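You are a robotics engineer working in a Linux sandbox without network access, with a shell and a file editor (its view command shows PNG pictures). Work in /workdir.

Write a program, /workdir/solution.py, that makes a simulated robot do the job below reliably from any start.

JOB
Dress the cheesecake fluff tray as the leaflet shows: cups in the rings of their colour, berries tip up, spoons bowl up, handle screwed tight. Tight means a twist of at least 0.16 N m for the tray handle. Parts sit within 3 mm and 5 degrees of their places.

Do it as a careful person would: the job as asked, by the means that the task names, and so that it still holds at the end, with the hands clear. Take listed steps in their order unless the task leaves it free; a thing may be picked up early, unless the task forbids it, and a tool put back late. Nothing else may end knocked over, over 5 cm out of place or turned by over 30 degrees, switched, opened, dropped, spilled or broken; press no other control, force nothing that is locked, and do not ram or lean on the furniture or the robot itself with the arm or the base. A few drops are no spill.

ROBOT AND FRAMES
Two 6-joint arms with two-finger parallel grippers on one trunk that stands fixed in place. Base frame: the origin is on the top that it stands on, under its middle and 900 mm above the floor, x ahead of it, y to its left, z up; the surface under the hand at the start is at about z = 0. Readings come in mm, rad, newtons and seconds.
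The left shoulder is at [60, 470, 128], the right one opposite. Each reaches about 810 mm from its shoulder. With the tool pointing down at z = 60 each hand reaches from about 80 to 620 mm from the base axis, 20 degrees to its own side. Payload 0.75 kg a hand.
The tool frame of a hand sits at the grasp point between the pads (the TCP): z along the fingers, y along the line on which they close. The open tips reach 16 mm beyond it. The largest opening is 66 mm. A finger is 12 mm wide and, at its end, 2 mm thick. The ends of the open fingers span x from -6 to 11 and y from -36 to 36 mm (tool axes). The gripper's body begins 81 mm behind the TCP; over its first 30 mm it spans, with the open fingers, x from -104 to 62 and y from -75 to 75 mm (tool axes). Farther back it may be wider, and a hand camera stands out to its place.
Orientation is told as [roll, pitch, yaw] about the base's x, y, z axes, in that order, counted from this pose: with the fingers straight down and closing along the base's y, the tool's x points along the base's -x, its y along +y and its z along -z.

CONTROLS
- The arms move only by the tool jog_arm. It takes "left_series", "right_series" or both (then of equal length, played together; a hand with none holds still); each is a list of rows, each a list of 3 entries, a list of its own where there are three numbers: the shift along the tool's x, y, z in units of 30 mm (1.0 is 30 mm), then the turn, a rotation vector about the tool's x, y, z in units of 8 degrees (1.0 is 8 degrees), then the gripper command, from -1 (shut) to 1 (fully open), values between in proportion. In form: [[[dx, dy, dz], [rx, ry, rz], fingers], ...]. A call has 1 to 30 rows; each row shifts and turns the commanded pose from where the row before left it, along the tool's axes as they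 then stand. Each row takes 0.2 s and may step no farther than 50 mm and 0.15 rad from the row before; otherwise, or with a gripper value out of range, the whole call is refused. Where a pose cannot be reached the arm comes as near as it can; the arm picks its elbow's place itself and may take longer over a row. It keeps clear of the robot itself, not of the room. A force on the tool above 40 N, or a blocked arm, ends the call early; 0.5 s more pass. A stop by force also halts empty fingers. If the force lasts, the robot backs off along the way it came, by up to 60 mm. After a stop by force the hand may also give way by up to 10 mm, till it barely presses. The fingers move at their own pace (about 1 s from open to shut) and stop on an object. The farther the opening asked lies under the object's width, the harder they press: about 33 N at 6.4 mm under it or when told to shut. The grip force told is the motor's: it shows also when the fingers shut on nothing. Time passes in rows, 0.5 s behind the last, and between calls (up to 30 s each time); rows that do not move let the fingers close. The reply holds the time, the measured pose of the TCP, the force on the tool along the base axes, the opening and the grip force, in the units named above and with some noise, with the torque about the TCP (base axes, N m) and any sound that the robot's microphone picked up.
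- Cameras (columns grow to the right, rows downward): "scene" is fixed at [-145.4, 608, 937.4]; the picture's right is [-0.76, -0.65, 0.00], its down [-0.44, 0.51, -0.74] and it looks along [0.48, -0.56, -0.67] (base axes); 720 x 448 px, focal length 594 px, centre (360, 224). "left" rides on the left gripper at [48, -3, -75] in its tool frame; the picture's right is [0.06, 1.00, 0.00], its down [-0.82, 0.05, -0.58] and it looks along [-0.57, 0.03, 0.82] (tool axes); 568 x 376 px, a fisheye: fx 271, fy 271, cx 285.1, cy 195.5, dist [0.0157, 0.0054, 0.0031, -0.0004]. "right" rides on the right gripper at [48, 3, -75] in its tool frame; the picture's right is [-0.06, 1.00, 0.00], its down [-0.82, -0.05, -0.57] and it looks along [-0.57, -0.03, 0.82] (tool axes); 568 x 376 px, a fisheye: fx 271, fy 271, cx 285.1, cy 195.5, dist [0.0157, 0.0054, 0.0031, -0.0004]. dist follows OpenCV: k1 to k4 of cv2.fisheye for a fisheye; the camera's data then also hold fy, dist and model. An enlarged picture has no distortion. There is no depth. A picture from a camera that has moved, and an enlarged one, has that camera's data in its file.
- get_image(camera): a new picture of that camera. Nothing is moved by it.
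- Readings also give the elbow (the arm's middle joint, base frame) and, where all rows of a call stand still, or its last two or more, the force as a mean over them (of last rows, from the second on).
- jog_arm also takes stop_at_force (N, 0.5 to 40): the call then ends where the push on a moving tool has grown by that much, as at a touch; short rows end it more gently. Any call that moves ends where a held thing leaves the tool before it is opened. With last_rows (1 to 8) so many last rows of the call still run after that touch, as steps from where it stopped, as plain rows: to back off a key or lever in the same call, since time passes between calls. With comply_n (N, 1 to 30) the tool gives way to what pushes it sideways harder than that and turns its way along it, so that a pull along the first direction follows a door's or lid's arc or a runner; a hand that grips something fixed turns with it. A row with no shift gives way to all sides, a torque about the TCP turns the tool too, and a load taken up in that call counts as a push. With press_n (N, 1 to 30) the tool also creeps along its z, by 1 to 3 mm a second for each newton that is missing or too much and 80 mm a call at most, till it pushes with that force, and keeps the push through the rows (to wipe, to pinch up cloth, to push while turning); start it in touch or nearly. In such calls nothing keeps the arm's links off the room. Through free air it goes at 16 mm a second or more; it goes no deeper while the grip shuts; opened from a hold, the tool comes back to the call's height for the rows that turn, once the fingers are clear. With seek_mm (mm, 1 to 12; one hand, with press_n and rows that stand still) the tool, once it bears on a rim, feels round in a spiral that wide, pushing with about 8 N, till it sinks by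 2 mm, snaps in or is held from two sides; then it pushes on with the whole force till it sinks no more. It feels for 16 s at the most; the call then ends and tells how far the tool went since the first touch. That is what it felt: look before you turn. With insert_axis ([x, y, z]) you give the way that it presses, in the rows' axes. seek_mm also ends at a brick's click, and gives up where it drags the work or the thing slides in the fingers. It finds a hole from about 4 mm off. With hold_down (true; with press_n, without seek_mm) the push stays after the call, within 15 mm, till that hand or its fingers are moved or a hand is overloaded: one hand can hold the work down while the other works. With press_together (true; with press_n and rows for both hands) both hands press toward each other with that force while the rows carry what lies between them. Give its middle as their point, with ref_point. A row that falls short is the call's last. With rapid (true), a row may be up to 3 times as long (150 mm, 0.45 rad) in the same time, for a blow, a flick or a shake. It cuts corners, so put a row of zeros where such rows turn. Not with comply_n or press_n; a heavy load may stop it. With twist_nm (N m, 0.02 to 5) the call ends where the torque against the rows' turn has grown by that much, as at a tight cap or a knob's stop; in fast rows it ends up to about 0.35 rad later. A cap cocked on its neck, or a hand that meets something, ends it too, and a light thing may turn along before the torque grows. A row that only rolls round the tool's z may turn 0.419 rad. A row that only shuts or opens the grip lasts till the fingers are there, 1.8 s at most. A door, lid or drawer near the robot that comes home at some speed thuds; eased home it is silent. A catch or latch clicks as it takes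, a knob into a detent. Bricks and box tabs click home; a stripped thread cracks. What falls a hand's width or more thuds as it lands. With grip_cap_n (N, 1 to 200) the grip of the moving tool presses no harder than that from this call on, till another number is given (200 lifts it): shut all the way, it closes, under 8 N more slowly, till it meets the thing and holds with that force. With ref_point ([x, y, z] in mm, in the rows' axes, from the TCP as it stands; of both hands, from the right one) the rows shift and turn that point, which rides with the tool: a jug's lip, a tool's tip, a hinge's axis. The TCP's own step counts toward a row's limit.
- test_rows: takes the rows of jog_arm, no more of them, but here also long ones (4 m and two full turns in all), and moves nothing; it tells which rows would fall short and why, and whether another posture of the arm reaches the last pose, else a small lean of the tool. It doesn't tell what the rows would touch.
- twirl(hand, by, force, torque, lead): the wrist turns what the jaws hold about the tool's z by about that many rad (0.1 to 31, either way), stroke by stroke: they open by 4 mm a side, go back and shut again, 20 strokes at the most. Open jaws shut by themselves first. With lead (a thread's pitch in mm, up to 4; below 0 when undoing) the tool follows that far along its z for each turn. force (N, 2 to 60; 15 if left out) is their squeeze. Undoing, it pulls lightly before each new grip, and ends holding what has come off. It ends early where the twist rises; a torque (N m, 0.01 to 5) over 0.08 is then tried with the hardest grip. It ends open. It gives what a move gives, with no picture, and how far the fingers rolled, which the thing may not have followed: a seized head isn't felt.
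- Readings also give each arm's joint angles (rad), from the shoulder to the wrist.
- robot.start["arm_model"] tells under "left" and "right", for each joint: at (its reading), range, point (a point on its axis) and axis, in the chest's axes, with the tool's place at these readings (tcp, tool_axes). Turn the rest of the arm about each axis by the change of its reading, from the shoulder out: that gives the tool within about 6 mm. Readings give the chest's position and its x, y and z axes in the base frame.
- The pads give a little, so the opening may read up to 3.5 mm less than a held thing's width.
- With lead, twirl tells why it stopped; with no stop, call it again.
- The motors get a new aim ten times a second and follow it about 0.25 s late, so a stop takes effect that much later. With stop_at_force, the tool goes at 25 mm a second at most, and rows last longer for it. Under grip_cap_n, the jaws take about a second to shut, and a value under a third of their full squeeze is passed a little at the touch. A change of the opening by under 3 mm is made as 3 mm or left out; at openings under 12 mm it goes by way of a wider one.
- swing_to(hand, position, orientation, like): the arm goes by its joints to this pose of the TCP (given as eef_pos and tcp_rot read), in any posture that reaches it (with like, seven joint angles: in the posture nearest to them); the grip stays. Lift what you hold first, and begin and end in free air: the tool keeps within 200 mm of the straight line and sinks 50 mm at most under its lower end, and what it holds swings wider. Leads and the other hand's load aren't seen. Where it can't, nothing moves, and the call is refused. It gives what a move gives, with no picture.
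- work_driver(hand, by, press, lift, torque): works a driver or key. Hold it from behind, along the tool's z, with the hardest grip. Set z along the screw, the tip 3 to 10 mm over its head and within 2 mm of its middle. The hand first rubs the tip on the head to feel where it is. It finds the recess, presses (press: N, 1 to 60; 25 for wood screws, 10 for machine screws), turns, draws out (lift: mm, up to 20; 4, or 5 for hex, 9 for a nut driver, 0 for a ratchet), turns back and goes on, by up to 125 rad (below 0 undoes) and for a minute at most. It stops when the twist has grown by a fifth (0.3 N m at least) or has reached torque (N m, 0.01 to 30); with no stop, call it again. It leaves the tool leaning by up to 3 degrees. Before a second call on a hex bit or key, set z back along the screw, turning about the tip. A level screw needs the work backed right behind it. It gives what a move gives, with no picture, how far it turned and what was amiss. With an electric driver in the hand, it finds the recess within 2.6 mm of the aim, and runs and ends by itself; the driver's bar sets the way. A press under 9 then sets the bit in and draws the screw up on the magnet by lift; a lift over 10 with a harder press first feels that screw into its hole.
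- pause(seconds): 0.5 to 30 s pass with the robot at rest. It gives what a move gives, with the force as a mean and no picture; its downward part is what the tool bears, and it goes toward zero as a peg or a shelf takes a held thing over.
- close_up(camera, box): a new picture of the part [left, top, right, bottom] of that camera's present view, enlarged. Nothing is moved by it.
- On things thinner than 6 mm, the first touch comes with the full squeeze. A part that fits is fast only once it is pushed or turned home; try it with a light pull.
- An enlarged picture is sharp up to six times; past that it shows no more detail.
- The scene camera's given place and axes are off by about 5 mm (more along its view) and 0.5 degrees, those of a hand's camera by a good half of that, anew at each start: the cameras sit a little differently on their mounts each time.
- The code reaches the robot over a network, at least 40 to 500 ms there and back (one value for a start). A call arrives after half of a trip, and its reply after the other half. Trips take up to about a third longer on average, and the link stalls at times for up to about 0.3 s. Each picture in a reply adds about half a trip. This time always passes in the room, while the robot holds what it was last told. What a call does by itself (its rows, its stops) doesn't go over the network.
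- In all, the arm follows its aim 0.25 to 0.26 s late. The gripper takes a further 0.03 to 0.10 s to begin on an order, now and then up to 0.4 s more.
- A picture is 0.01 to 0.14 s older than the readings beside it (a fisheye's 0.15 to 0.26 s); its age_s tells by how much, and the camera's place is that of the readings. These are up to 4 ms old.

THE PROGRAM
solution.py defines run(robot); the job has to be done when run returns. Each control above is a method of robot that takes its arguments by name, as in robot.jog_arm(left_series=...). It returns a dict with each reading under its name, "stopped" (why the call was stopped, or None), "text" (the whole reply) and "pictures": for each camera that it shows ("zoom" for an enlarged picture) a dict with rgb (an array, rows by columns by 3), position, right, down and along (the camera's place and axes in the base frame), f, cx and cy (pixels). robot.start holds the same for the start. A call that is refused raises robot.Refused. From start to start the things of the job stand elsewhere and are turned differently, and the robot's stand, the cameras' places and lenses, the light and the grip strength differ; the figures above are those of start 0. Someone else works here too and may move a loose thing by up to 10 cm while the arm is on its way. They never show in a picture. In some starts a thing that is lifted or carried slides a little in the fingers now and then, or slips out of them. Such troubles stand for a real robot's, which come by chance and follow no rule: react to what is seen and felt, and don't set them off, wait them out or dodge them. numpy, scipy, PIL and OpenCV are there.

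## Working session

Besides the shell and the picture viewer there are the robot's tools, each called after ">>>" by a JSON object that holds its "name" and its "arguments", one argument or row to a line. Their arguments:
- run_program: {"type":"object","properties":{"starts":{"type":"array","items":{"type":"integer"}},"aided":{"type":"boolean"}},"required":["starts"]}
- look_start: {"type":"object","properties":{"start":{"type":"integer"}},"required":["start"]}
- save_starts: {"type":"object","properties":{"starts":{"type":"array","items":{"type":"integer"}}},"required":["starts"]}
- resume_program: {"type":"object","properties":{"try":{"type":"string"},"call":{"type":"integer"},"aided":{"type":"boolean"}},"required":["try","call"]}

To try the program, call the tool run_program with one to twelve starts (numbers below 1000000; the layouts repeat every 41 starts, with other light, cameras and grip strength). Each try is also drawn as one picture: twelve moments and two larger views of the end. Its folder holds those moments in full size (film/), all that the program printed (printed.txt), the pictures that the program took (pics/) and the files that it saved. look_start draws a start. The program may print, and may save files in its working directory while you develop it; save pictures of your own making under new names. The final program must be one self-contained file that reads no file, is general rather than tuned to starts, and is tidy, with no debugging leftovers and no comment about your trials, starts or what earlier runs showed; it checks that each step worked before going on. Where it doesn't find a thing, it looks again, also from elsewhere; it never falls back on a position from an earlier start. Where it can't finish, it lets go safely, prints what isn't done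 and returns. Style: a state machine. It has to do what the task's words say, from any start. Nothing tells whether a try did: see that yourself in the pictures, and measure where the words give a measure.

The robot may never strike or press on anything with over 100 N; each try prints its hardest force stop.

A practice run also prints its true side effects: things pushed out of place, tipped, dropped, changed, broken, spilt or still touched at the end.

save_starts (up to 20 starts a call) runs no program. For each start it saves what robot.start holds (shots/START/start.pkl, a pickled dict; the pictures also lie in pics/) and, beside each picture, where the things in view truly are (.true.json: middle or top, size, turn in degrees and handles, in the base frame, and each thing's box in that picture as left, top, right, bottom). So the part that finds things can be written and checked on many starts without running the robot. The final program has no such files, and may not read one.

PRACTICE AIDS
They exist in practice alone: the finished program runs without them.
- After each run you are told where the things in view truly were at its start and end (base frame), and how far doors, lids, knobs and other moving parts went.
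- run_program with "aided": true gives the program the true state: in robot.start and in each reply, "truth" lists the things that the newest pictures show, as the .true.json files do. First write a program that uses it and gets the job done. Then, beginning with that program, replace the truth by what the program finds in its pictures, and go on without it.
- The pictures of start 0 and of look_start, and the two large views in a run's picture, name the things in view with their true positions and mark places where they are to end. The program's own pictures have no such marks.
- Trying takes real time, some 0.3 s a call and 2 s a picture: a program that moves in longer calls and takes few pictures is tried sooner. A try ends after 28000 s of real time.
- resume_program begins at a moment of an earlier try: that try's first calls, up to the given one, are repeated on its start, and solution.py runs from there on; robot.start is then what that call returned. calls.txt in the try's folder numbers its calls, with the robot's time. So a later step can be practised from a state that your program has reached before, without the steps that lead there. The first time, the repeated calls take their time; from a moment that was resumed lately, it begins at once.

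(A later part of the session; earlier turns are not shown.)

```bash
cd /workdir && ls && wc -l src/* solution.py && cat dev/build.sh && cat dev/trace.py && cat dev/drop_a.py
```

```text
data
dev
pics
runs
shots
solution.py
src
src_022
start0
   124 src/10_geometry.py
   133 src/20_view.py
   315 src/30_arm.py
   109 src/40_tray.py
   297 src/45_shapes.py
   102 src/47_scan.py
   147 src/50_room.py
   300 src/60_parts.py
   678 src/70_job.py
  2323 solution.py
  4528 total
#!/bin/bash
# build.sh [extra files]  -> solution.py ; also dev/sol.py (library without extras)
cd /workdir; cat src/[0-9]*.py > dev/sol.py; cat src/[0-9]*.py "$@" > solution.py; python3 -m py_compile solution.py && rm -rf __pycache__


# ---- development only: tracing
import pickle as _pickle, traceback as _tb, time as _time, io as _io
np.set_printoptions(precision=1, suppress=True, linewidth=220)
LOG = []; NOTES = []; SNAPS = []; T0 = _time.time()
class Tap:
    def __init__(s, robot): s.robot = robot; s.Refused = robot.Refused; s.start = s.strip('start', {}, robot.start, _time.time())
    def strip(s, name, k, r, t):
        r = dict(r)
        if name not in ('get_image', 'close_up', 'start'): r['pictures'] = {}
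        LOG.append(dict(name=name, args=k, reply=r, t0=t - T0, t1=_time.time() - T0, cpu=_time.process_time())); r = dict(r); r.pop('truth', None); return r
    def __getattr__(s, name):
        def call(**k): t = _time.time(); return s.strip(name, k, getattr(s.robot, name)(**k), t)
        return call
def note(*a):
    NOTES.append((len(LOG) - 1, ' '.join(str(np.round(x, 2)) if isinstance(x, (float, np.floating)) else str(x) for x in a)))
    with open('notes.txt', 'a') as f: f.write('%d %s\n' % NOTES[-1])
_print = print
def print(*a): note('>>', *a); _print('[%d]' % (len(LOG) - 1), *a)
def truth_near(name, p):
    for e in reversed(LOG):
        if e['name'] in ('get_image', 'close_up'):
            T = [t for t in e['reply'].get('truth') or [] if t['name'].endswith(name)]
            t = min(T, key=lambda t: np.linalg.norm(t['centre'] - p)) if T else None
            return t if t and np.linalg.norm(t['centre'] - p) < 25 else None
FITS = []; _init = Fit.__init__
def _fit(s, view, parts, pose, doubt, others=()):
    _init(s, view, parts, pose, doubt, others)
    if STATE[0] not in ('survey', 'search'):
        o = s.outline(); FITS.append(dict(n=view.n, state=STATE[0], pixels=o.pixels, score=s.score))
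        note('   fit', len(parts), '%.2f/%.2f' % (s.score, s.shown), difference(s.pose, pose) * [1, 1, 1, 57, 57, 57])
Fit.__init__ = _fit; STATE = ['']
_view = Arm._view
def _v(s, picture):
    v = _view(s, picture); v.n = len(LOG) - 1; LOG[-1]['view'] = dict(pose=v.pose, hand=v.hand, opening=v.opening, state=STATE[0], side=s.side, angles=v.angles); return v
Arm._view = _v
class _Snap(_pickle.Pickler):
    def persistent_id(s, o):
        if isinstance(o, Tap): return ('robot',)
        if isinstance(o, View): return ('view', getattr(o, 'n', None))
        if isinstance(o, (Shape, type)):
            for k, v in globals().items():
                if v is o and not k.startswith('_'): return ('global', k)
        if isinstance(o, dict) and 'pictures' in o: return ('reply', {k: v for k, v in o.items() if k != 'pictures'})
    def reducer_override(s, o):
        if type(o).__module__ == __name__ and not isinstance(o, type): return object.__new__, (type(o),), o.__dict__
        return NotImplemented
def _snap(job, name):
    f = _io.BytesIO(); _Snap(f).dump(job); SNAPS.append((len(LOG) - 1, name, f.getvalue()))
def _wrap(name):
    f = getattr(Job, name)
    def g(job):
        STATE[0] = name; p = job.part; _snap(job, name); t = _time.process_time()
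        note(name, p.name if p and name == 'approach' else '', p.pose[:3, 3] if p and name in ('approach', 'search') else '', '@%d' % (_time.time() - T0) if name in ('approach', 'finish', 'screw') else '')
        r = f(job); p = job.part; dt = _time.process_time() - t
        if dt > 4: note('   cpu', dt)
        if name == 'survey': note('   tray', job.table.tray[:3, 3], [s.flavour for s in job.table.seats[:6]], ' '.join('%s%s(%d,%d,%d)' % (q.name[:2], (q.flavour or '')[:1].upper(), *q.pose[:2, 3], np.degrees(bearing(q.pose[:3, 0]))) for q in job.table.parts))
        if name in ('grip',): note('   width', p.arm.opening, p.arm.reply[p.arm.side + '_grip_force'], 'tilt', np.degrees(np.arccos(-p.arm.pose[2, 2])))
        if name == 'lower' and job.held is not None: d = difference(p.arm.pose @ job.held, job.goal); note('   miss', d * [1, 1, 1, 57, 57, 57], p.arm.reply[p.arm.side + '_contact_force'])
        if name in ('check', 'search', 'approach'):
            t = truth_near(p.name, p.middle); note('   believed', p.middle, 'true', t and (t['centre'], t['yaw'], t['tilt']))
        return r
    g.__name__ = name; setattr(Job, name, g)
for _n in 'survey approach grip carry lower release check screw search recover finish inspect set_aside let_go locate_tray'.split():
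    if hasattr(Job, _n): _wrap(_n)
_judge = Job.judge
def _j(job, seat, views, closely):
    p = seat.part; st = STATE[0]; STATE[0] = 'search' if st == 'inspect' else st; _observe = observe; got = []
    def ob(*a, **k): got.append(_observe(*a, **k)); return got[-1]
    globals()['observe'] = ob
    try: r = _judge(job, seat, views, closely)
    finally: globals()['observe'] = _observe; STATE[0] = st
    pose, _, score = got[0]; t = truth_near(p.name, p.middle); m = UP * p.shape.height / 2
    note('   judge', p.name[:2], job.table.spot(seat)[:2].round(), '%.2f' % score, apply(pose, m) - job.table.spot(seat) - m, '%.1f' % np.degrees(lean(pose)), 'true', t and (*t['centre'], t['tilt']))
    return r
Job.judge = _j
_examine = Job.examine
def _e(job, pose):
    r = _examine(job, pose); m = UP * job.part.shape.height / 2
    note('   examine', apply(pose, m), '%.0f' % np.degrees(lean(pose)), '->', r is not None and (apply(r, m), round(np.degrees(lean(r))), round(np.degrees(bearing(r[:3, 2]))))); return r
Job.examine = _e
_any = Table.find_anywhere
def _a(table, *a):
    r = _any(table, *a); note('   candidates', ' '.join('%.2f(%d,%d,%d|%d)' % (s, *p[:3, 3], np.degrees(lean(p))) for s, p in r[:4])); return r
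Table.find_anywhere = _a
DROPS = {}
_carry = Job.carry
def carry(job):
    p = job.part; k = DROPS.get(p.name)
    if k is not None and job.seat:
        DROPS[p.name] = k - 1
        if k == 0:
            arm = p.arm; room = Room(BOARD, job.table.posts(p)); sp = np.vstack([hand_spheres(arm.opening), carried(job.held, p.spheres())])
            way = [arm.pose] + (room.route(arm, shifted(job.goal, UP * p.over) @ invert(job.held), sp) or [])
            steps = [(i, q) for i, (a, b) in enumerate(zip(way, way[1:])) for q in between(a, b, 10)]
            i, q = steps[int(RNG.uniform(0.05, 1) * len(steps))]
            arm.move(*way[1:i + 1], q); arm.set_opening(min(65, arm.opening + 9), 200); arm.set_opening(0, 200)
            raise Trouble('TEST drop at %s' % (arm.pose @ job.held)[:3, 3])
    return _carry(job)
Job.carry = carry
def epilogue(job, tap):
    pass
def prologue(job, tap):
    pass
def run(robot):
    tap = Tap(robot); job = Job(tap)
    global RNG; RNG = np.random.default_rng(int(np.asarray(robot.start['pictures']['scene']['rgb'], int).sum()))
    try: prologue(job, tap); job.run(); epilogue(job, tap)
    except BaseException: print(_tb.format_exc()[-1500:])
    _pickle.dump((LOG, FITS, SNAPS), open('log.pkl', 'wb'))
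    W = {}
    for e in LOG: W.setdefault(e['name'], []).append(e['t1'] - e['t0'])
    print('wall %d cpu %d' % (_time.time() - T0, _time.process_time()), {k: (len(v), round(sum(v))) for k, v in W.items()})


def prologue(job, tap):
    DROPS['berry'] = int(RNG.integers(0, 6))
```

```bash
cd /workdir && cat src/70_job.py
```

```text
# ---------------------------------------------------------------- the job

class Job:
    """The state machine. Each state is a method that gives the next state, or None at the end."""

    SURVEYS = 3
    ATTEMPTS = 10       # tries with one part
    SEARCHES = 5        # searches in a row for one part
    INSPECTIONS = 12
    TROUBLES = 60
    # azimuth from the arm's side and tilt of the hand in degrees, its distance back and its height
    SURVEY_POSES = [(0, 0, 0, 250), (90, 0, 40, 220), (55, 15, 60, 220), (90, 30, 50, 200), (30, 30, 40, 200),
                    (55, 45, 20, 190), (140, 0, 0, 220), (200, -25, 0, 240), (120, 0, 20, 220), (55, 20, 70, 260)]

    def __init__(self, robot):
        self.robot = robot
        self.arms = [Arm(robot, "right"), Arm(robot, "left")]
        self.table = None
        self.part = self.seat = None    # the part being handled and its seat; no seat while it is set aside
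        self.grasp = self.goal = None   # the tool's pose on the part, and the part's pose where it is to go
        self.held = None                # the part's pose on the tool while it is held
        self.barred = set()             # (seat, part) for which there is no way as things stand
        self.unseen = set()             # the kinds of part that were handled since the last inspection
        self.surveys = self.inspections = self.troubles = 0
        self.engaged = False            # whether the working hand is down at its part
        self.tray_doubted = self.tray_confirmed = self.tight = False

    def run(self):
        state = self.survey
        while state:
            try:
                state = state()
            except (Trouble, self.robot.Refused, np.linalg.LinAlgError) as trouble:
                print("In %s: %s." % (state.__name__, trouble))
                self.troubles, self.tray_doubted = self.troubles + 1, isinstance(trouble, TrayMoved)
                if self.troubles < self.TROUBLES:
                    state = self.recover
                else:
                    state = self.let_go if self.troubles == self.TROUBLES and self.held is not None else None
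        self.report()

    # ---- moving about

    def other(self, arm):
        return self.arms[arm is self.arms[0]]

    def by_distance(self, point):
        return sorted(self.arms, key=lambda arm: span(arm.chain.shoulder, point))

    def try_go(self, arm, goal):
        """Moves the hand, with what it holds, clear of everything to a pose. Tells whether there was a way."""
        spheres, load, other = hand_spheres(arm.opening), [], self.other(arm)
        if self.held is not None:
            load = [self.part]
            if arm is self.part.arm:
                spheres = np.vstack([spheres, carried(self.held, self.part.spheres())])
        body = np.vstack([carried(other.pose, IDLE_HAND), arm_spheres(other.chain, other.angles)])
        if self.table and self.table.parts:
            room = Room(BOARD, self.table.posts(*load), body)
        else:
            room = Room(BOARD + 95, spheres=body)
        poses = room.route(arm, goal, spheres)
        if poses:
            arm.move(*poses)
        return bool(poses)

    def go(self, arm, goal):
        if not self.try_go(arm, goal):
            raise Trouble("no clear way for the %s hand" % arm.side)

    def park(self, arm):
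        pose = hand_at(np.array([300.0, arm.sign * 370.0, 300.0]), -0.4 * arm.sign, 0.0)
        if span(arm.pose[:3, 3], pose[:3, 3]) > 20 or arm.pose[2, 3] < 280:
            self.go(arm, pose)

    def call_in(self, arm):
        """Sends the other arm out of this one's way."""
        self.park(self.other(arm))

    def face(self, arm, point, turn, slant, distance):
        """Turns a hand's camera on a point, at this slant or as near to it as the arm reaches. Tells if it could.

        turn is the azimuth from the line between the shoulder and the point; angles are in degrees.
        """
        self.call_in(arm)
        azimuth = bearing(point - arm.chain.shoulder) + arm.sign * np.radians(turn)
        return any(self.try_go(arm, vantage(arm, point, azimuth, np.radians(slant + more), distance + farther))
                   for more in (0, 7, 14, 22, 30) for farther in (0, 45))

    def watch(self, arm, point, stations):
        """Pictures of a point from those stations (turn, slant, distance) that can be reached."""
        return [arm.look() for station in stations if self.face(arm, point, *station)]

    # ---- getting to know the place

    def survey(self):
        """Finds the tray, calibrates each arm on it and takes stock of the parts on that arm's side."""
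        self.table, self.surveys = None, self.surveys + 1
        tray, sightings, views = self.find_tray(self.arms), {}, {}
        for arm in self.arms:
            sightings[arm], views[arm] = self.sight_from_all_round(arm, tray)
            tray = self.calibrate(sightings, views, tray)
        overviews = {arm: self.overview(arm, tray, [(-30, 240), (70, 320), (-30, 330)]) for arm in self.arms[::-1]}
        self.table = Table(tray, [arm.posed(view) for arm in self.arms for view in views[arm] + overviews[arm]])
        for kind in (Cup, Berry, Handle, Spoon):
            self.take_stock(kind, overviews)
        if len(self.table.parts) < len(self.table.seats) and self.surveys < self.SURVEYS:
            return self.survey
        return self.choose

    def find_tray(self, arms):
        """The tray's pose, up to a sixth of a turn."""
        for (x, y), arm in product([(320, 0), (320, 130), (320, -130), (400, 0), (320, 260), (320, -260)], arms):
            if self.face(arm, np.array([x, y, DECK]), 20, 15, 280):
                view = arm.look()
                pose = spot_tray(view)
                if pose is not None:
                    pose, _, share = fit_tray(view, pose)
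                    if share > 0.3:
                        return frame(view.hit(view.project(pose[:3, 3]), DECK), upright(pose)[:3, :3])
        raise Trouble("the tray is not to be seen")

    def sight_from_all_round(self, arm, tray):
        """Sightings of the tray from many postures of an arm, and the pictures taken for them."""
        self.call_in(arm)
        sightings, views = [], []
        for azimuth, tilt, back, height in self.SURVEY_POSES:
            azimuth = -arm.sign * np.radians(azimuth)
            place = np.array([tray[0, 3] - 20, tray[1, 3] + arm.sign * 50, height]) - heading(azimuth) * back
            inward = unit((arm.chain.shoulder - place) * [1, 1, 0])
            if not any(self.try_go(arm, frame(place + more * inward, hand_rotation(azimuth, np.radians(tilt))))
                       for more in (0, 35, 70)):
                continue
            views.append(arm.look())
            seen = spot_tray(views[-1])
            if seen is not None:
                seen, information, share = fit_tray(views[-1], turned_like(seen, tray))
                if share > 0.4:
                    sightings.append(sighting(views[-1], tray, seen, information))
                    arm.chain.calibrate(sightings, None)
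        if len(sightings) < 5:
            raise Trouble("the %s camera saw too little of the tray" % arm.side)
        return sightings, views

    def calibrate(self, sightings, views, tray):
        """Fits the arms' errors to their sightings. Gives the tray's pose when the shoulders are where they belong."""
        seen, due = ([arm.chain.shoulder * [1, 1, 0] for arm in sightings],
                     [arm.chain.points[1] * [1, 1, 0] for arm in sightings])
        turn = rot(UP * (bearing(due[-1] - due[0]) - bearing(seen[-1] - seen[0])))
        move = frame(np.mean(due, 0), turn) @ frame(-np.mean(seen, 0))
        for arm in sightings:
            sightings[arm] = [(angles, move @ pose, weight) for angles, pose, weight in sightings[arm]]
            misfits = arm.chain.calibrate(sightings[arm], fit_fingers(views[arm], arm.chain.mount))
            if np.sum(misfits > 6) > 1:
                raise Trouble("the %s camera's views of the tray disagree" % arm.side)
        return move @ tray

    def overview(self, arm, tray, places):
        """Pictures of the arm's side of the board from places (ahead, aside) of the tray."""
        self.call_in(arm)
        places = [np.array([tray[0, 3] + ahead, tray[1, 3] + arm.sign * aside, 320]) for ahead, aside in places]
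        return [arm.look() for place in places
                if any(self.try_go(arm, frame(place - [back, 0, 0], hand_rotation(0.0, np.radians(tilt))))
                       for back, tilt in ((0, -10), (20, -3), (45, 5)))]

    def take_stock(self, kind, overviews):
        """Adds the parts of one kind to the table, with more pictures from elsewhere while some are missing."""
        table, parts = self.table, []
        for more in ([], [(20, 190), (60, 260)], [(-90, 280), (20, 400)]):
            found = []
            for arm, views in overviews.items():
                views += self.overview(arm, table.tray, more) if more else []
                centre = np.array([table.board[0, 3], table.tray[1, 3] + arm.sign * 280, BOARD])
                poses = table.find_standing(kind, views, centre, (165, 180))
                if kind.stand:
                    poses = self.look_closer(arm, kind, [pose for score, pose in poses[:8] if score > 0.3])
                found += [(score, arm, pose) for score, pose in poses if score > kind.sure]
            parts = [kind(arm, pose) for _, arm, pose in sorted(found, key=lambda entry: -entry[0])[:kind.count]]
            if len(parts) == kind.count:
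                break
        table.parts += parts
        if kind.stand:
            table.stands += [(kind.stand, part.pose) for part in parts]
        if kind is Cup:
            for part, name in zip(parts, flavours([tint(overviews[p.arm], apply(p.pose, FLUFF)) for p in parts])):
                part.flavour = name

    def look_closer(self, arm, kind, poses):
        """(score, pose) for slim parts in their stands, from enlarged pictures."""
        found = []
        while poses:
            group = [pose for pose in poses if span(pose[:3, 3], poses[0][:3, 3]) < 190]
            poses = [pose for pose in poses if span(pose[:3, 3], poses[0][:3, 3]) >= 190]
            points = [apply(pose, UP * height) for pose in group for height in (0, kind.shape.height)]
            views = [arm.look_at(points) for turn in (0, -35) if self.face(arm, np.mean(points, 0), turn, 32, 250)]
            found += self.table.rate(kind, views, group, stand=True)
        return found

    # ---- choosing and planning

    def choose(self):
        """Picks the next seat in the leaflet's order and the part for it, or the step that is due."""
        table = self.table
        for self.part in table.parts:
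            if self.part.lost and self.part.searches < self.SEARCHES:
                return self.search
        for kind in (Cup, Spoon, Berry, Handle):
            pairs = [(seat, part) for seat in table.seats for part in table.parts
                     if seat.kind is kind and table.is_open(seat, part) and (seat, part) not in self.barred
                     and not part.lost and part.attempts < self.ATTEMPTS]
            if pairs:
                self.seat, self.part = min(pairs, key=self.urgency)
                return self.approach
            if kind in (Cup, Berry) and kind in self.unseen and self.inspections < self.INSPECTIONS:
                return self.inspect
        self.seat, self.part = table.seats[-1], table.seats[-1].part
        if self.seat.done and not self.tight and self.part.attempts < self.ATTEMPTS:
            self.part.attempts += 1
            return self.screw
        return self.inspect if self.unseen and self.inspections < self.INSPECTIONS else self.finish

    def urgency(self, pair):
        """Parts that lie on the tray come first and go to the nearest seat; then the farthest seat is served."""
        seat, part = pair
        spot, shoulder = self.table.spot(seat), part.arm.chain.shoulder
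        if self.table.on_tray(part.middle):
            return 0, span(part.middle, spot), 0
        return 1 + part.tipped, -round(span(spot, shoulder)), span(part.middle, shoulder)

    def plans(self):
        """(arm, grasp, seat, goal): ways to take the part and set it down with the hand clear, the best first.

        A fallen part that cannot go straight to its seat is stood up on the board, or else laid down there better.
        """
        part, grasps = self.part, {}
        room = Room(BOARD, self.table.posts(part))
        for arm in self.by_distance(part.middle):
            takes = room.postures(arm, part.grasps(), part.opening, part.way_in)
            grasps[arm] = [invert(part.pose) @ tool for _, tool in islice(takes, 120 if part.tipped else 25)]
        ways = [(self.seat, self.seated_goals)]
        if part.tipped:
            ways = [(None, self.standing_goals) if part.stands_alone else ways[0], (None, self.lying_goals)]
        for (seat, goals), arm in product(ways, grasps):
            for grasp in grasps[arm]:
                goal = self.best_goal(arm, grasp, seat, goals(arm, grasp))
                if goal is not None:
                    yield arm, grasp, seat, goal

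    def seated_goals(self, arm, grasp):
        """(penalty, pose) for the part in its seat."""
        part = self.part
        pose = self.table.seated(self.seat, part.pose)
        if self.seat.offset is not None:
            return [(0.0, pose)]
        return [(0.0, spun(pose, turn)) for turn in ((0, np.pi) if part.shape.flat else part.azimuths)]

    def standing_goals(self, arm, grasp):
        """(penalty, pose) for the part standing at a free place, leaning no more than it will right itself from."""
        if abs(grasp[2, 1]) > 0.15:
            return []
        return [(0.5 * abs(angle), self.part.shape.resting(rot(UP * turn) @ rot(grasp[:3, 1] * np.radians(angle)), place))
                for place in self.table.free_places(self.part, arm.chain.shoulder)
                for turn in Part.azimuths[::2] for angle in (0, -7, 7, -13, 13)]

    def lying_goals(self, arm, grasp):
        """(penalty, pose) for the part as it lies now, but at a free place and best with its top toward the arm."""
        part = self.part
        return [(6 * abs(turn), part.shape.resting(rot(UP * (angle + turn)) @ part.pose[:3, :3], place))
                for place in self.table.free_places(part, arm.chain.shoulder)
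                for angle in [bearing(arm.chain.shoulder - place) - bearing(part.pose[:3, 2])]
                for turn in np.radians(np.arange(-160, 181, 20))]

    def best_goal(self, arm, grasp, seat, goals):
        """The goal that suits the hand best, or None."""
        part = self.part
        room = Room(BOARD, self.table.posts(part, seat and seat.rests_on and seat.rests_on.part))
        puts = room.postures(arm, [(penalty, goal @ grasp, goal) for penalty, goal in goals], part.release,
                             lambda tool: [shifted(tool, UP * part.over)] + part.way_in(tool))
< truncated lines 279-373 >

    def holds(self):
        return self.held is not None and self.part.arm.opening > self.part.widths[0] / 2

    def check_hold(self):
        if not self.holds():
            raise Trouble("the fingers do not hold the %s" % self.part.name)

    def carry(self):
        """Brings the part over its goal and aims it there, from high and again from low."""
        part, arm = self.part, self.part.arm
        self.check_hold()
        if not self.try_go(arm, shifted(self.goal, UP * part.over) @ invert(self.held)):
            return self.set_aside if self.seat else self.let_go
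        if not self.seat:
            return self.let_go
        if not self.aim() and part.stands_alone:
            print("The %s is not in the fingers as it was taken." % part.name)
            return self.set_aside
        self.hold_at(part.low, (1.2, 1.2, 3.0))
        self.aim()
        return self.lower

    def aim(self):
        """Sees how the part sits in the fingers and where its seat lies. Tells whether the part was made out."""
        part, arm, seat = self.part, self.part.arm, self.seat
        self.check_hold()
        view = self.picture_of(arm.pose @ self.held)
        pose, pinch = view.hand @ self.held, frame(apply(view.hand, PINCH))
        doubt = covariance(*part.slide, rot(UP * bearing(facing(view.hand))))
        fits = (Fit(view, [(part.shape, pose)], pinch, doubt * growth ** 2, self.table.solids(part))
                for growth in (1.0, 2.5))
        fit = next((fit for fit in fits if fit.score > part.sure), None)
        if fit:
            self.held = invert(view.hand) @ fit.pose @ invert(pinch) @ pose
        seen = self.sight_seat(seat, view if isinstance(part, Cup) else arm.look())
        aside = part.probe * (0, 0, 1, -1, 2, -2)[seat.blocked % 6] * facing(view.hand)
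        self.goal = frame(apply(seen, self.table.spot(seat)) + seat.bias + aside, self.goal[:3, :3])
        return fit is not None

    def hold_at(self, height, within):
        """Brings the part's foot to rest at a height over its goal."""
        arm, foot = self.part.arm, self.held[:3, 3]
        target = shifted(self.goal, UP * height) @ invert(self.held)
        if np.linalg.norm(arm.miss(target, foot) / within) > 1:
            arm.move(arm.aimed(target, foot), stride=12)
            arm.settle(target, foot, within)

    def sink_to(self, height):
        """Lowers the part slowly toward a height over its goal. Tells how far above that it stays."""
        arm, foot = self.part.arm, self.held[:3, 3]
        target = shifted(self.goal, UP * height) @ invert(self.held)
        arm.move(arm.aimed(target, foot), stride=4.5, free=False)
        return arm.miss(target, foot)[2]

    def lower(self):
        """Lowers the part into its seat, and makes sure that it goes all the way."""
        part, arm = self.part, self.part.arm
        self.hold_at(part.low, (0.6, 0.6, 2.5))
        for height in np.linspace(part.low, part.near, 2 + int(part.low / 20))[1:]:
            if self.sink_to(height) > 3.5:
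                self.seat.blocked += 1
                raise Trouble("the %s does not go into its seat" % part.name)
        put = shifted(self.goal, UP * part.near) @ invert(self.held)
        arm.settle(put, self.held[:3, 3], (0.5, 0.9, 2.5) if part.stand else (0.7, 0.7, 2.5), tries=4, free=False)
        for step in range(4 if part.stand else 1):
            if self.sink_to(part.depth - 3 * step) > 1.6:
                break
        if part.stand:
            arm.move(shifted(arm.pose, -UP * 0.3), free=False)
        return self.release

    def release(self):
        part = self.part
        self.check_hold()
        part.pose = self.table.seated(self.seat, self.goal)
        self.seat.take(part)
        self.unseen.add(type(part))
        self.open_and_withdraw()
        return self.check

    def open_and_withdraw(self):
        part, arm = self.part, self.part.arm
        self.held, self.engaged = None, False
        self.barred.clear()
        arm.set_opening(part.release)
        arm.move(*part.way_in(arm.pose)[1::-1], stride=12)

    def check(self):
        """Looks whether the part sits as it should; if not it is taken up again."""
        part, seat = self.part, self.seat
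        wide = part.arm.look()
        view = (wide if isinstance(part, Cup) else self.picture_of(part.pose)).moved(invert(self.sight_seat(seat, wide)))
        if not self.judge(seat, [view], closely=bool(part.stand)):
            print("The %s is not to be seen in its seat." % part.name)
            self.lose(part)
        self.tray_confirmed = False
        return self.choose

    def judge(self, seat, views, closely):
        """Notes whether pictures in the tray's frame show a seat's part well placed. Tells if they show it at all."""
        part, table = seat.part, self.table
        place, others = table.seated(seat, part.pose), table.solids(part)
        pose = likeliest(views, part.shape, part.rests(place), others, 1.2)
        shift, turn = ([0.5, 0.5, 4.0], 0.03) if seat.kind is Handle else ([2.0, 2.0, 0.5], 0.015)
        if part.stand:
            shift, turn = 0.4, 0.012
        pose, _, score = observe(views, [(part.shape, pose)], pose, covariance(shift, [turn, turn, 0]), others,
                                 (0.4, 0.001))
        if score < part.sure:
            return False
        middle = UP * part.shape.height / 2
        offset = (apply(pose, middle) - apply(upright(place), middle)) * [1, 1, 0]
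        standing = lean(pose) < np.radians(4.0)
        seat.done = standing and np.linalg.norm(offset) < (part.tolerance if closely else 5.0)
        seat.offset = offset if closely and standing and part.stands_alone and not seat.done else None
        if not part.stand and (closely or not seat.done):
            part.pose = upright(pose) if standing else pose
        if not seat.done:
            print("The %s sits %.1f mm and %.1f degrees off." % (seat, np.linalg.norm(offset), np.degrees(lean(pose))))
            if part.stand:
                across = place[:3, 0]
                seat.bias = across * np.clip(seat.bias @ across + 0.5 * np.sign(offset @ across), -1.2, 1.2)
        return True

    def inspect(self):
        """Looks the whole tray over from both sides, and reopens the seats whose parts do not sit right."""
        table, moves, above, edge_on = self.table, [], [], []
        self.inspections += 1
        centre = table.tray[:3, 3]
        spoons = [seat.part for seat in table.seats if seat.part and seat.kind is Spoon]
        for arm in sorted(self.arms, key=lambda arm: span(arm.pose[:3, 3], centre)):
            point = centre + UP * 60 + 30 * unit((arm.chain.shoulder - centre) * [1, 1, 0])
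            stations = [(40, 5, 180), (-20, 5, 180)]
            if spoons:
                askew = wrap(2 * (bearing(spoons[0].pose[:3, 1]) - bearing(point - arm.chain.shoulder))) / 2
                stations.append((arm.sign * np.degrees(askew), 45, 230))
            for station in stations:
                view = arm.look() if self.face(arm, point, *station) else None
                seen = table.sight_tray(view, centre, cups=False) if view else None
                if seen is not None:
                    moves.append(difference(seen @ table.tray, table.tray))
                    if station[1] < 45:
                        above.append(view.moved(invert(seen)))
                    else:
                        edge_on += [arm.look_at(SPOON.corners(spoon.pose), 25).moved(invert(seen)) for spoon in spoons]
        if len(above) < 2:
            raise TrayMoved("the tray is not where it was")
        for seat in table.seats:
            if seat.part and seat.kind is not Handle:
                shown = self.judge(seat, edge_on if seat.kind is Spoon else above, closely=True)
                if not shown and seat.kind is Berry:
                    self.lose(seat.part)
        creep = np.median(moves, 0) * [1, 1, 0, 0, 0, 1]
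        table.move_tray(nudge(table.tray, creep))
        self.unseen.clear()
        return self.choose

    # ---- the handle

    def screw(self):
        """Turns the handle down with a light grip, stroke by stroke, then tightens it with a firm one."""
        part, arm = self.part, self.part.arm
        self.call_in(arm)
        self.unseen.add(Handle)
        azimuth, tilt = bearing(part.pose[:3, 3] - arm.chain.shoulder), np.radians(part.tilts[0])
        self.go(arm, part.way_in(hand_at(apply(part.pose, UP * part.pinch), azimuth, tilt))[0])
        knob = apply(self.sight_seat(self.seat, arm.look()), self.table.spot(self.seat)) + UP * (part.pinch - 2)

        def cone(*angles):
            return [hand_at(knob, azimuth + np.radians(angle), tilt) for angle in angles]

        angle, self.engaged = 0, True
        arm.move(*part.way_in(*cone(angle))[1:], stride=12)
        for stroke in range(18):
            arm.move(*cone(*np.arange(angle, 55, 10), 55))
            arm.settle(*cone(55), within=(0.7, 0.7, 2.0), tries=3)
            angle = -55
            arm.set_opening(0, 8 if stroke < 11 else 200)
            if not 24 < arm.opening < part.widths[1]:
                raise Trouble("the fingers did not close on the handle's knob")
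            if stroke < 11:
                arm.move(*cone(*np.arange(50, -56, -5)), free=False)
            else:
                for angle in range(45, -56, -10):
                    arm.move(*cone(angle + 5, angle), free=False)
                    self.tight = arm.twist() > (0.27 if stroke < 14 else 0.22)
                    if self.tight:
                        break
            if self.tight:
                break
            arm.set_opening(part.release)
        self.open_and_withdraw()
        return self.choose

    # ---- when something goes wrong

    def lose(self, part):
        if part.seat:
            part.seat.vacate()
        part.lost = True

    def search(self):
        """Looks for a part that is not where it was: round that place first, then along the whole board."""
        part, table = self.part, self.table
        regions = [(part.middle, 150)] + sorted([(table.tray[:3, 3] + [0, aside, 0], 190) for aside in (0, -260, 260)],
                                                key=lambda region: span(region[0], part.middle))
        centre, reach = regions[part.searches % len(regions)]
        centre, part.searches = np.r_[centre[:2], DECK], part.searches + 1
        arms = self.by_distance(centre)[:1 + (span(centre, table.tray[:3, 3]) < 200)]
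        views = [view for arm in arms for view in self.watch(arm, centre, [(45, 18, 260), (0, 5, 260), (-45, 18, 260)])]
        for score, pose in table.find_anywhere(part, views, centre, reach)[:3] if views else []:
            pose = self.examine(pose) if score > 0.7 * part.sure else None
            if pose is not None:
                part.pose, part.lost, part.searches = pose, False, 0
                self.barred.clear()
                break
        return self.choose

    def examine(self, pose):
        """The pose of the lost part if a closer look shows it about here, else None."""
        part, table = self.part, self.table
        middle, views = apply(pose, UP * part.shape.height / 2), []
        for arm in self.by_distance(middle)[:1 + table.on_tray(middle)]:
            views += [arm.look_at(part.shape.corners(pose), 25) for station in ((50, 30, 190), (0, 5, 190), (-45, 30, 190))
                      if self.face(arm, middle, *station)]
        if isinstance(part, Berry):
            rough = table.rate(Berry, views, [pose], tipped=True)[0][1]
            pose = table.turn_berry(views, apply(rough, UP * part.waist))
        score, pose = table.rate(type(part), views, [pose], tipped=True)[0]
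        return (upright(pose) if lean(pose) < np.radians(15 if isinstance(part, Berry) else 4) else pose) \
            if score > part.sure else None

    def locate_tray(self):
        """Finds the tray anew with a free hand."""
        table = self.table
        arms = self.arms if self.held is None else [self.other(self.part.arm)]
        centre = table.tray[:3, 3]
        views = self.watch(arms[0], centre, [(20, 15, 280)])
        if not any(table.sight_tray(view, centre, cups=False) is not None for view in views):
            table.move_tray(turned_like(self.find_tray(arms), table.tray))
        self.tray_confirmed = True
        self.barred.clear()
        if self.held is None:
            return self.choose
        self.call_in(self.part.arm)
        self.goal = frame(table.spot(self.seat), self.goal[:3, :3])
        return self.carry

    def set_aside(self):
        """Finds a free place on the board for the part in the hand."""
        part, grasp = self.part, invert(self.held)
        goal = self.best_goal(part.arm, grasp, None, self.standing_goals(part.arm, grasp))
        if goal is None:
            return self.let_go
        self.seat, self.goal = None, goal
        return self.carry

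    def let_go(self):
        """Lowers the part straight down till it rests on something, and leaves it to be looked at anew."""
        part, arm = self.part, self.part.arm
        self.goal = arm.pose @ self.held
        drop = part.shape.corners(self.goal)[:, 2].min() - BOARD
        for height in np.r_[np.arange(-5, -drop, -5), -drop - 1.5]:
            if not self.holds() or self.sink_to(height) > 3.2:
                break
        part.pose = arm.pose @ self.held
        self.open_and_withdraw()
        self.lose(part)
        return self.choose if self.troubles < self.TROUBLES else None

    def recover(self):
        """Backs away from whatever went wrong, and tries again."""
        if self.table is None or not self.table.parts:
            return self.survey if self.surveys < self.SURVEYS else None
        part, arm = self.part, self.part.arm
        if self.holds():
            part.attempts += 1
            if not self.seat:
                return self.let_go
            arm.move(shifted(arm.pose, UP * 15), stride=10, free=False)
            if part.attempts > self.ATTEMPTS:
                return self.set_aside
            return self.locate_tray if self.tray_doubted else self.carry
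        if self.held is not None:
            now = arm.pose @ self.held
            back = (part.pose[:3, 3] - now[:3, 3]) * [1, 1, 0]
            part.pose = shifted(now, unit(back) * min(60, np.linalg.norm(back)))
            self.lose(part)
        if self.engaged:
            self.open_and_withdraw()
        return self.locate_tray if self.tray_doubted else self.choose

    def finish(self):
        for arm in self.arms:
            self.park(arm)

    def report(self):
        seats = self.table.seats if self.table else []
        undone = [str(seat) for seat in seats if not seat.done] + ["tightening the handle"] * (not self.tight)
        print("Not done: %s." % ", ".join(undone if seats else ["anything"]) if undone else "The tray is dressed.")


def run(robot):
    Job(robot).run()
```

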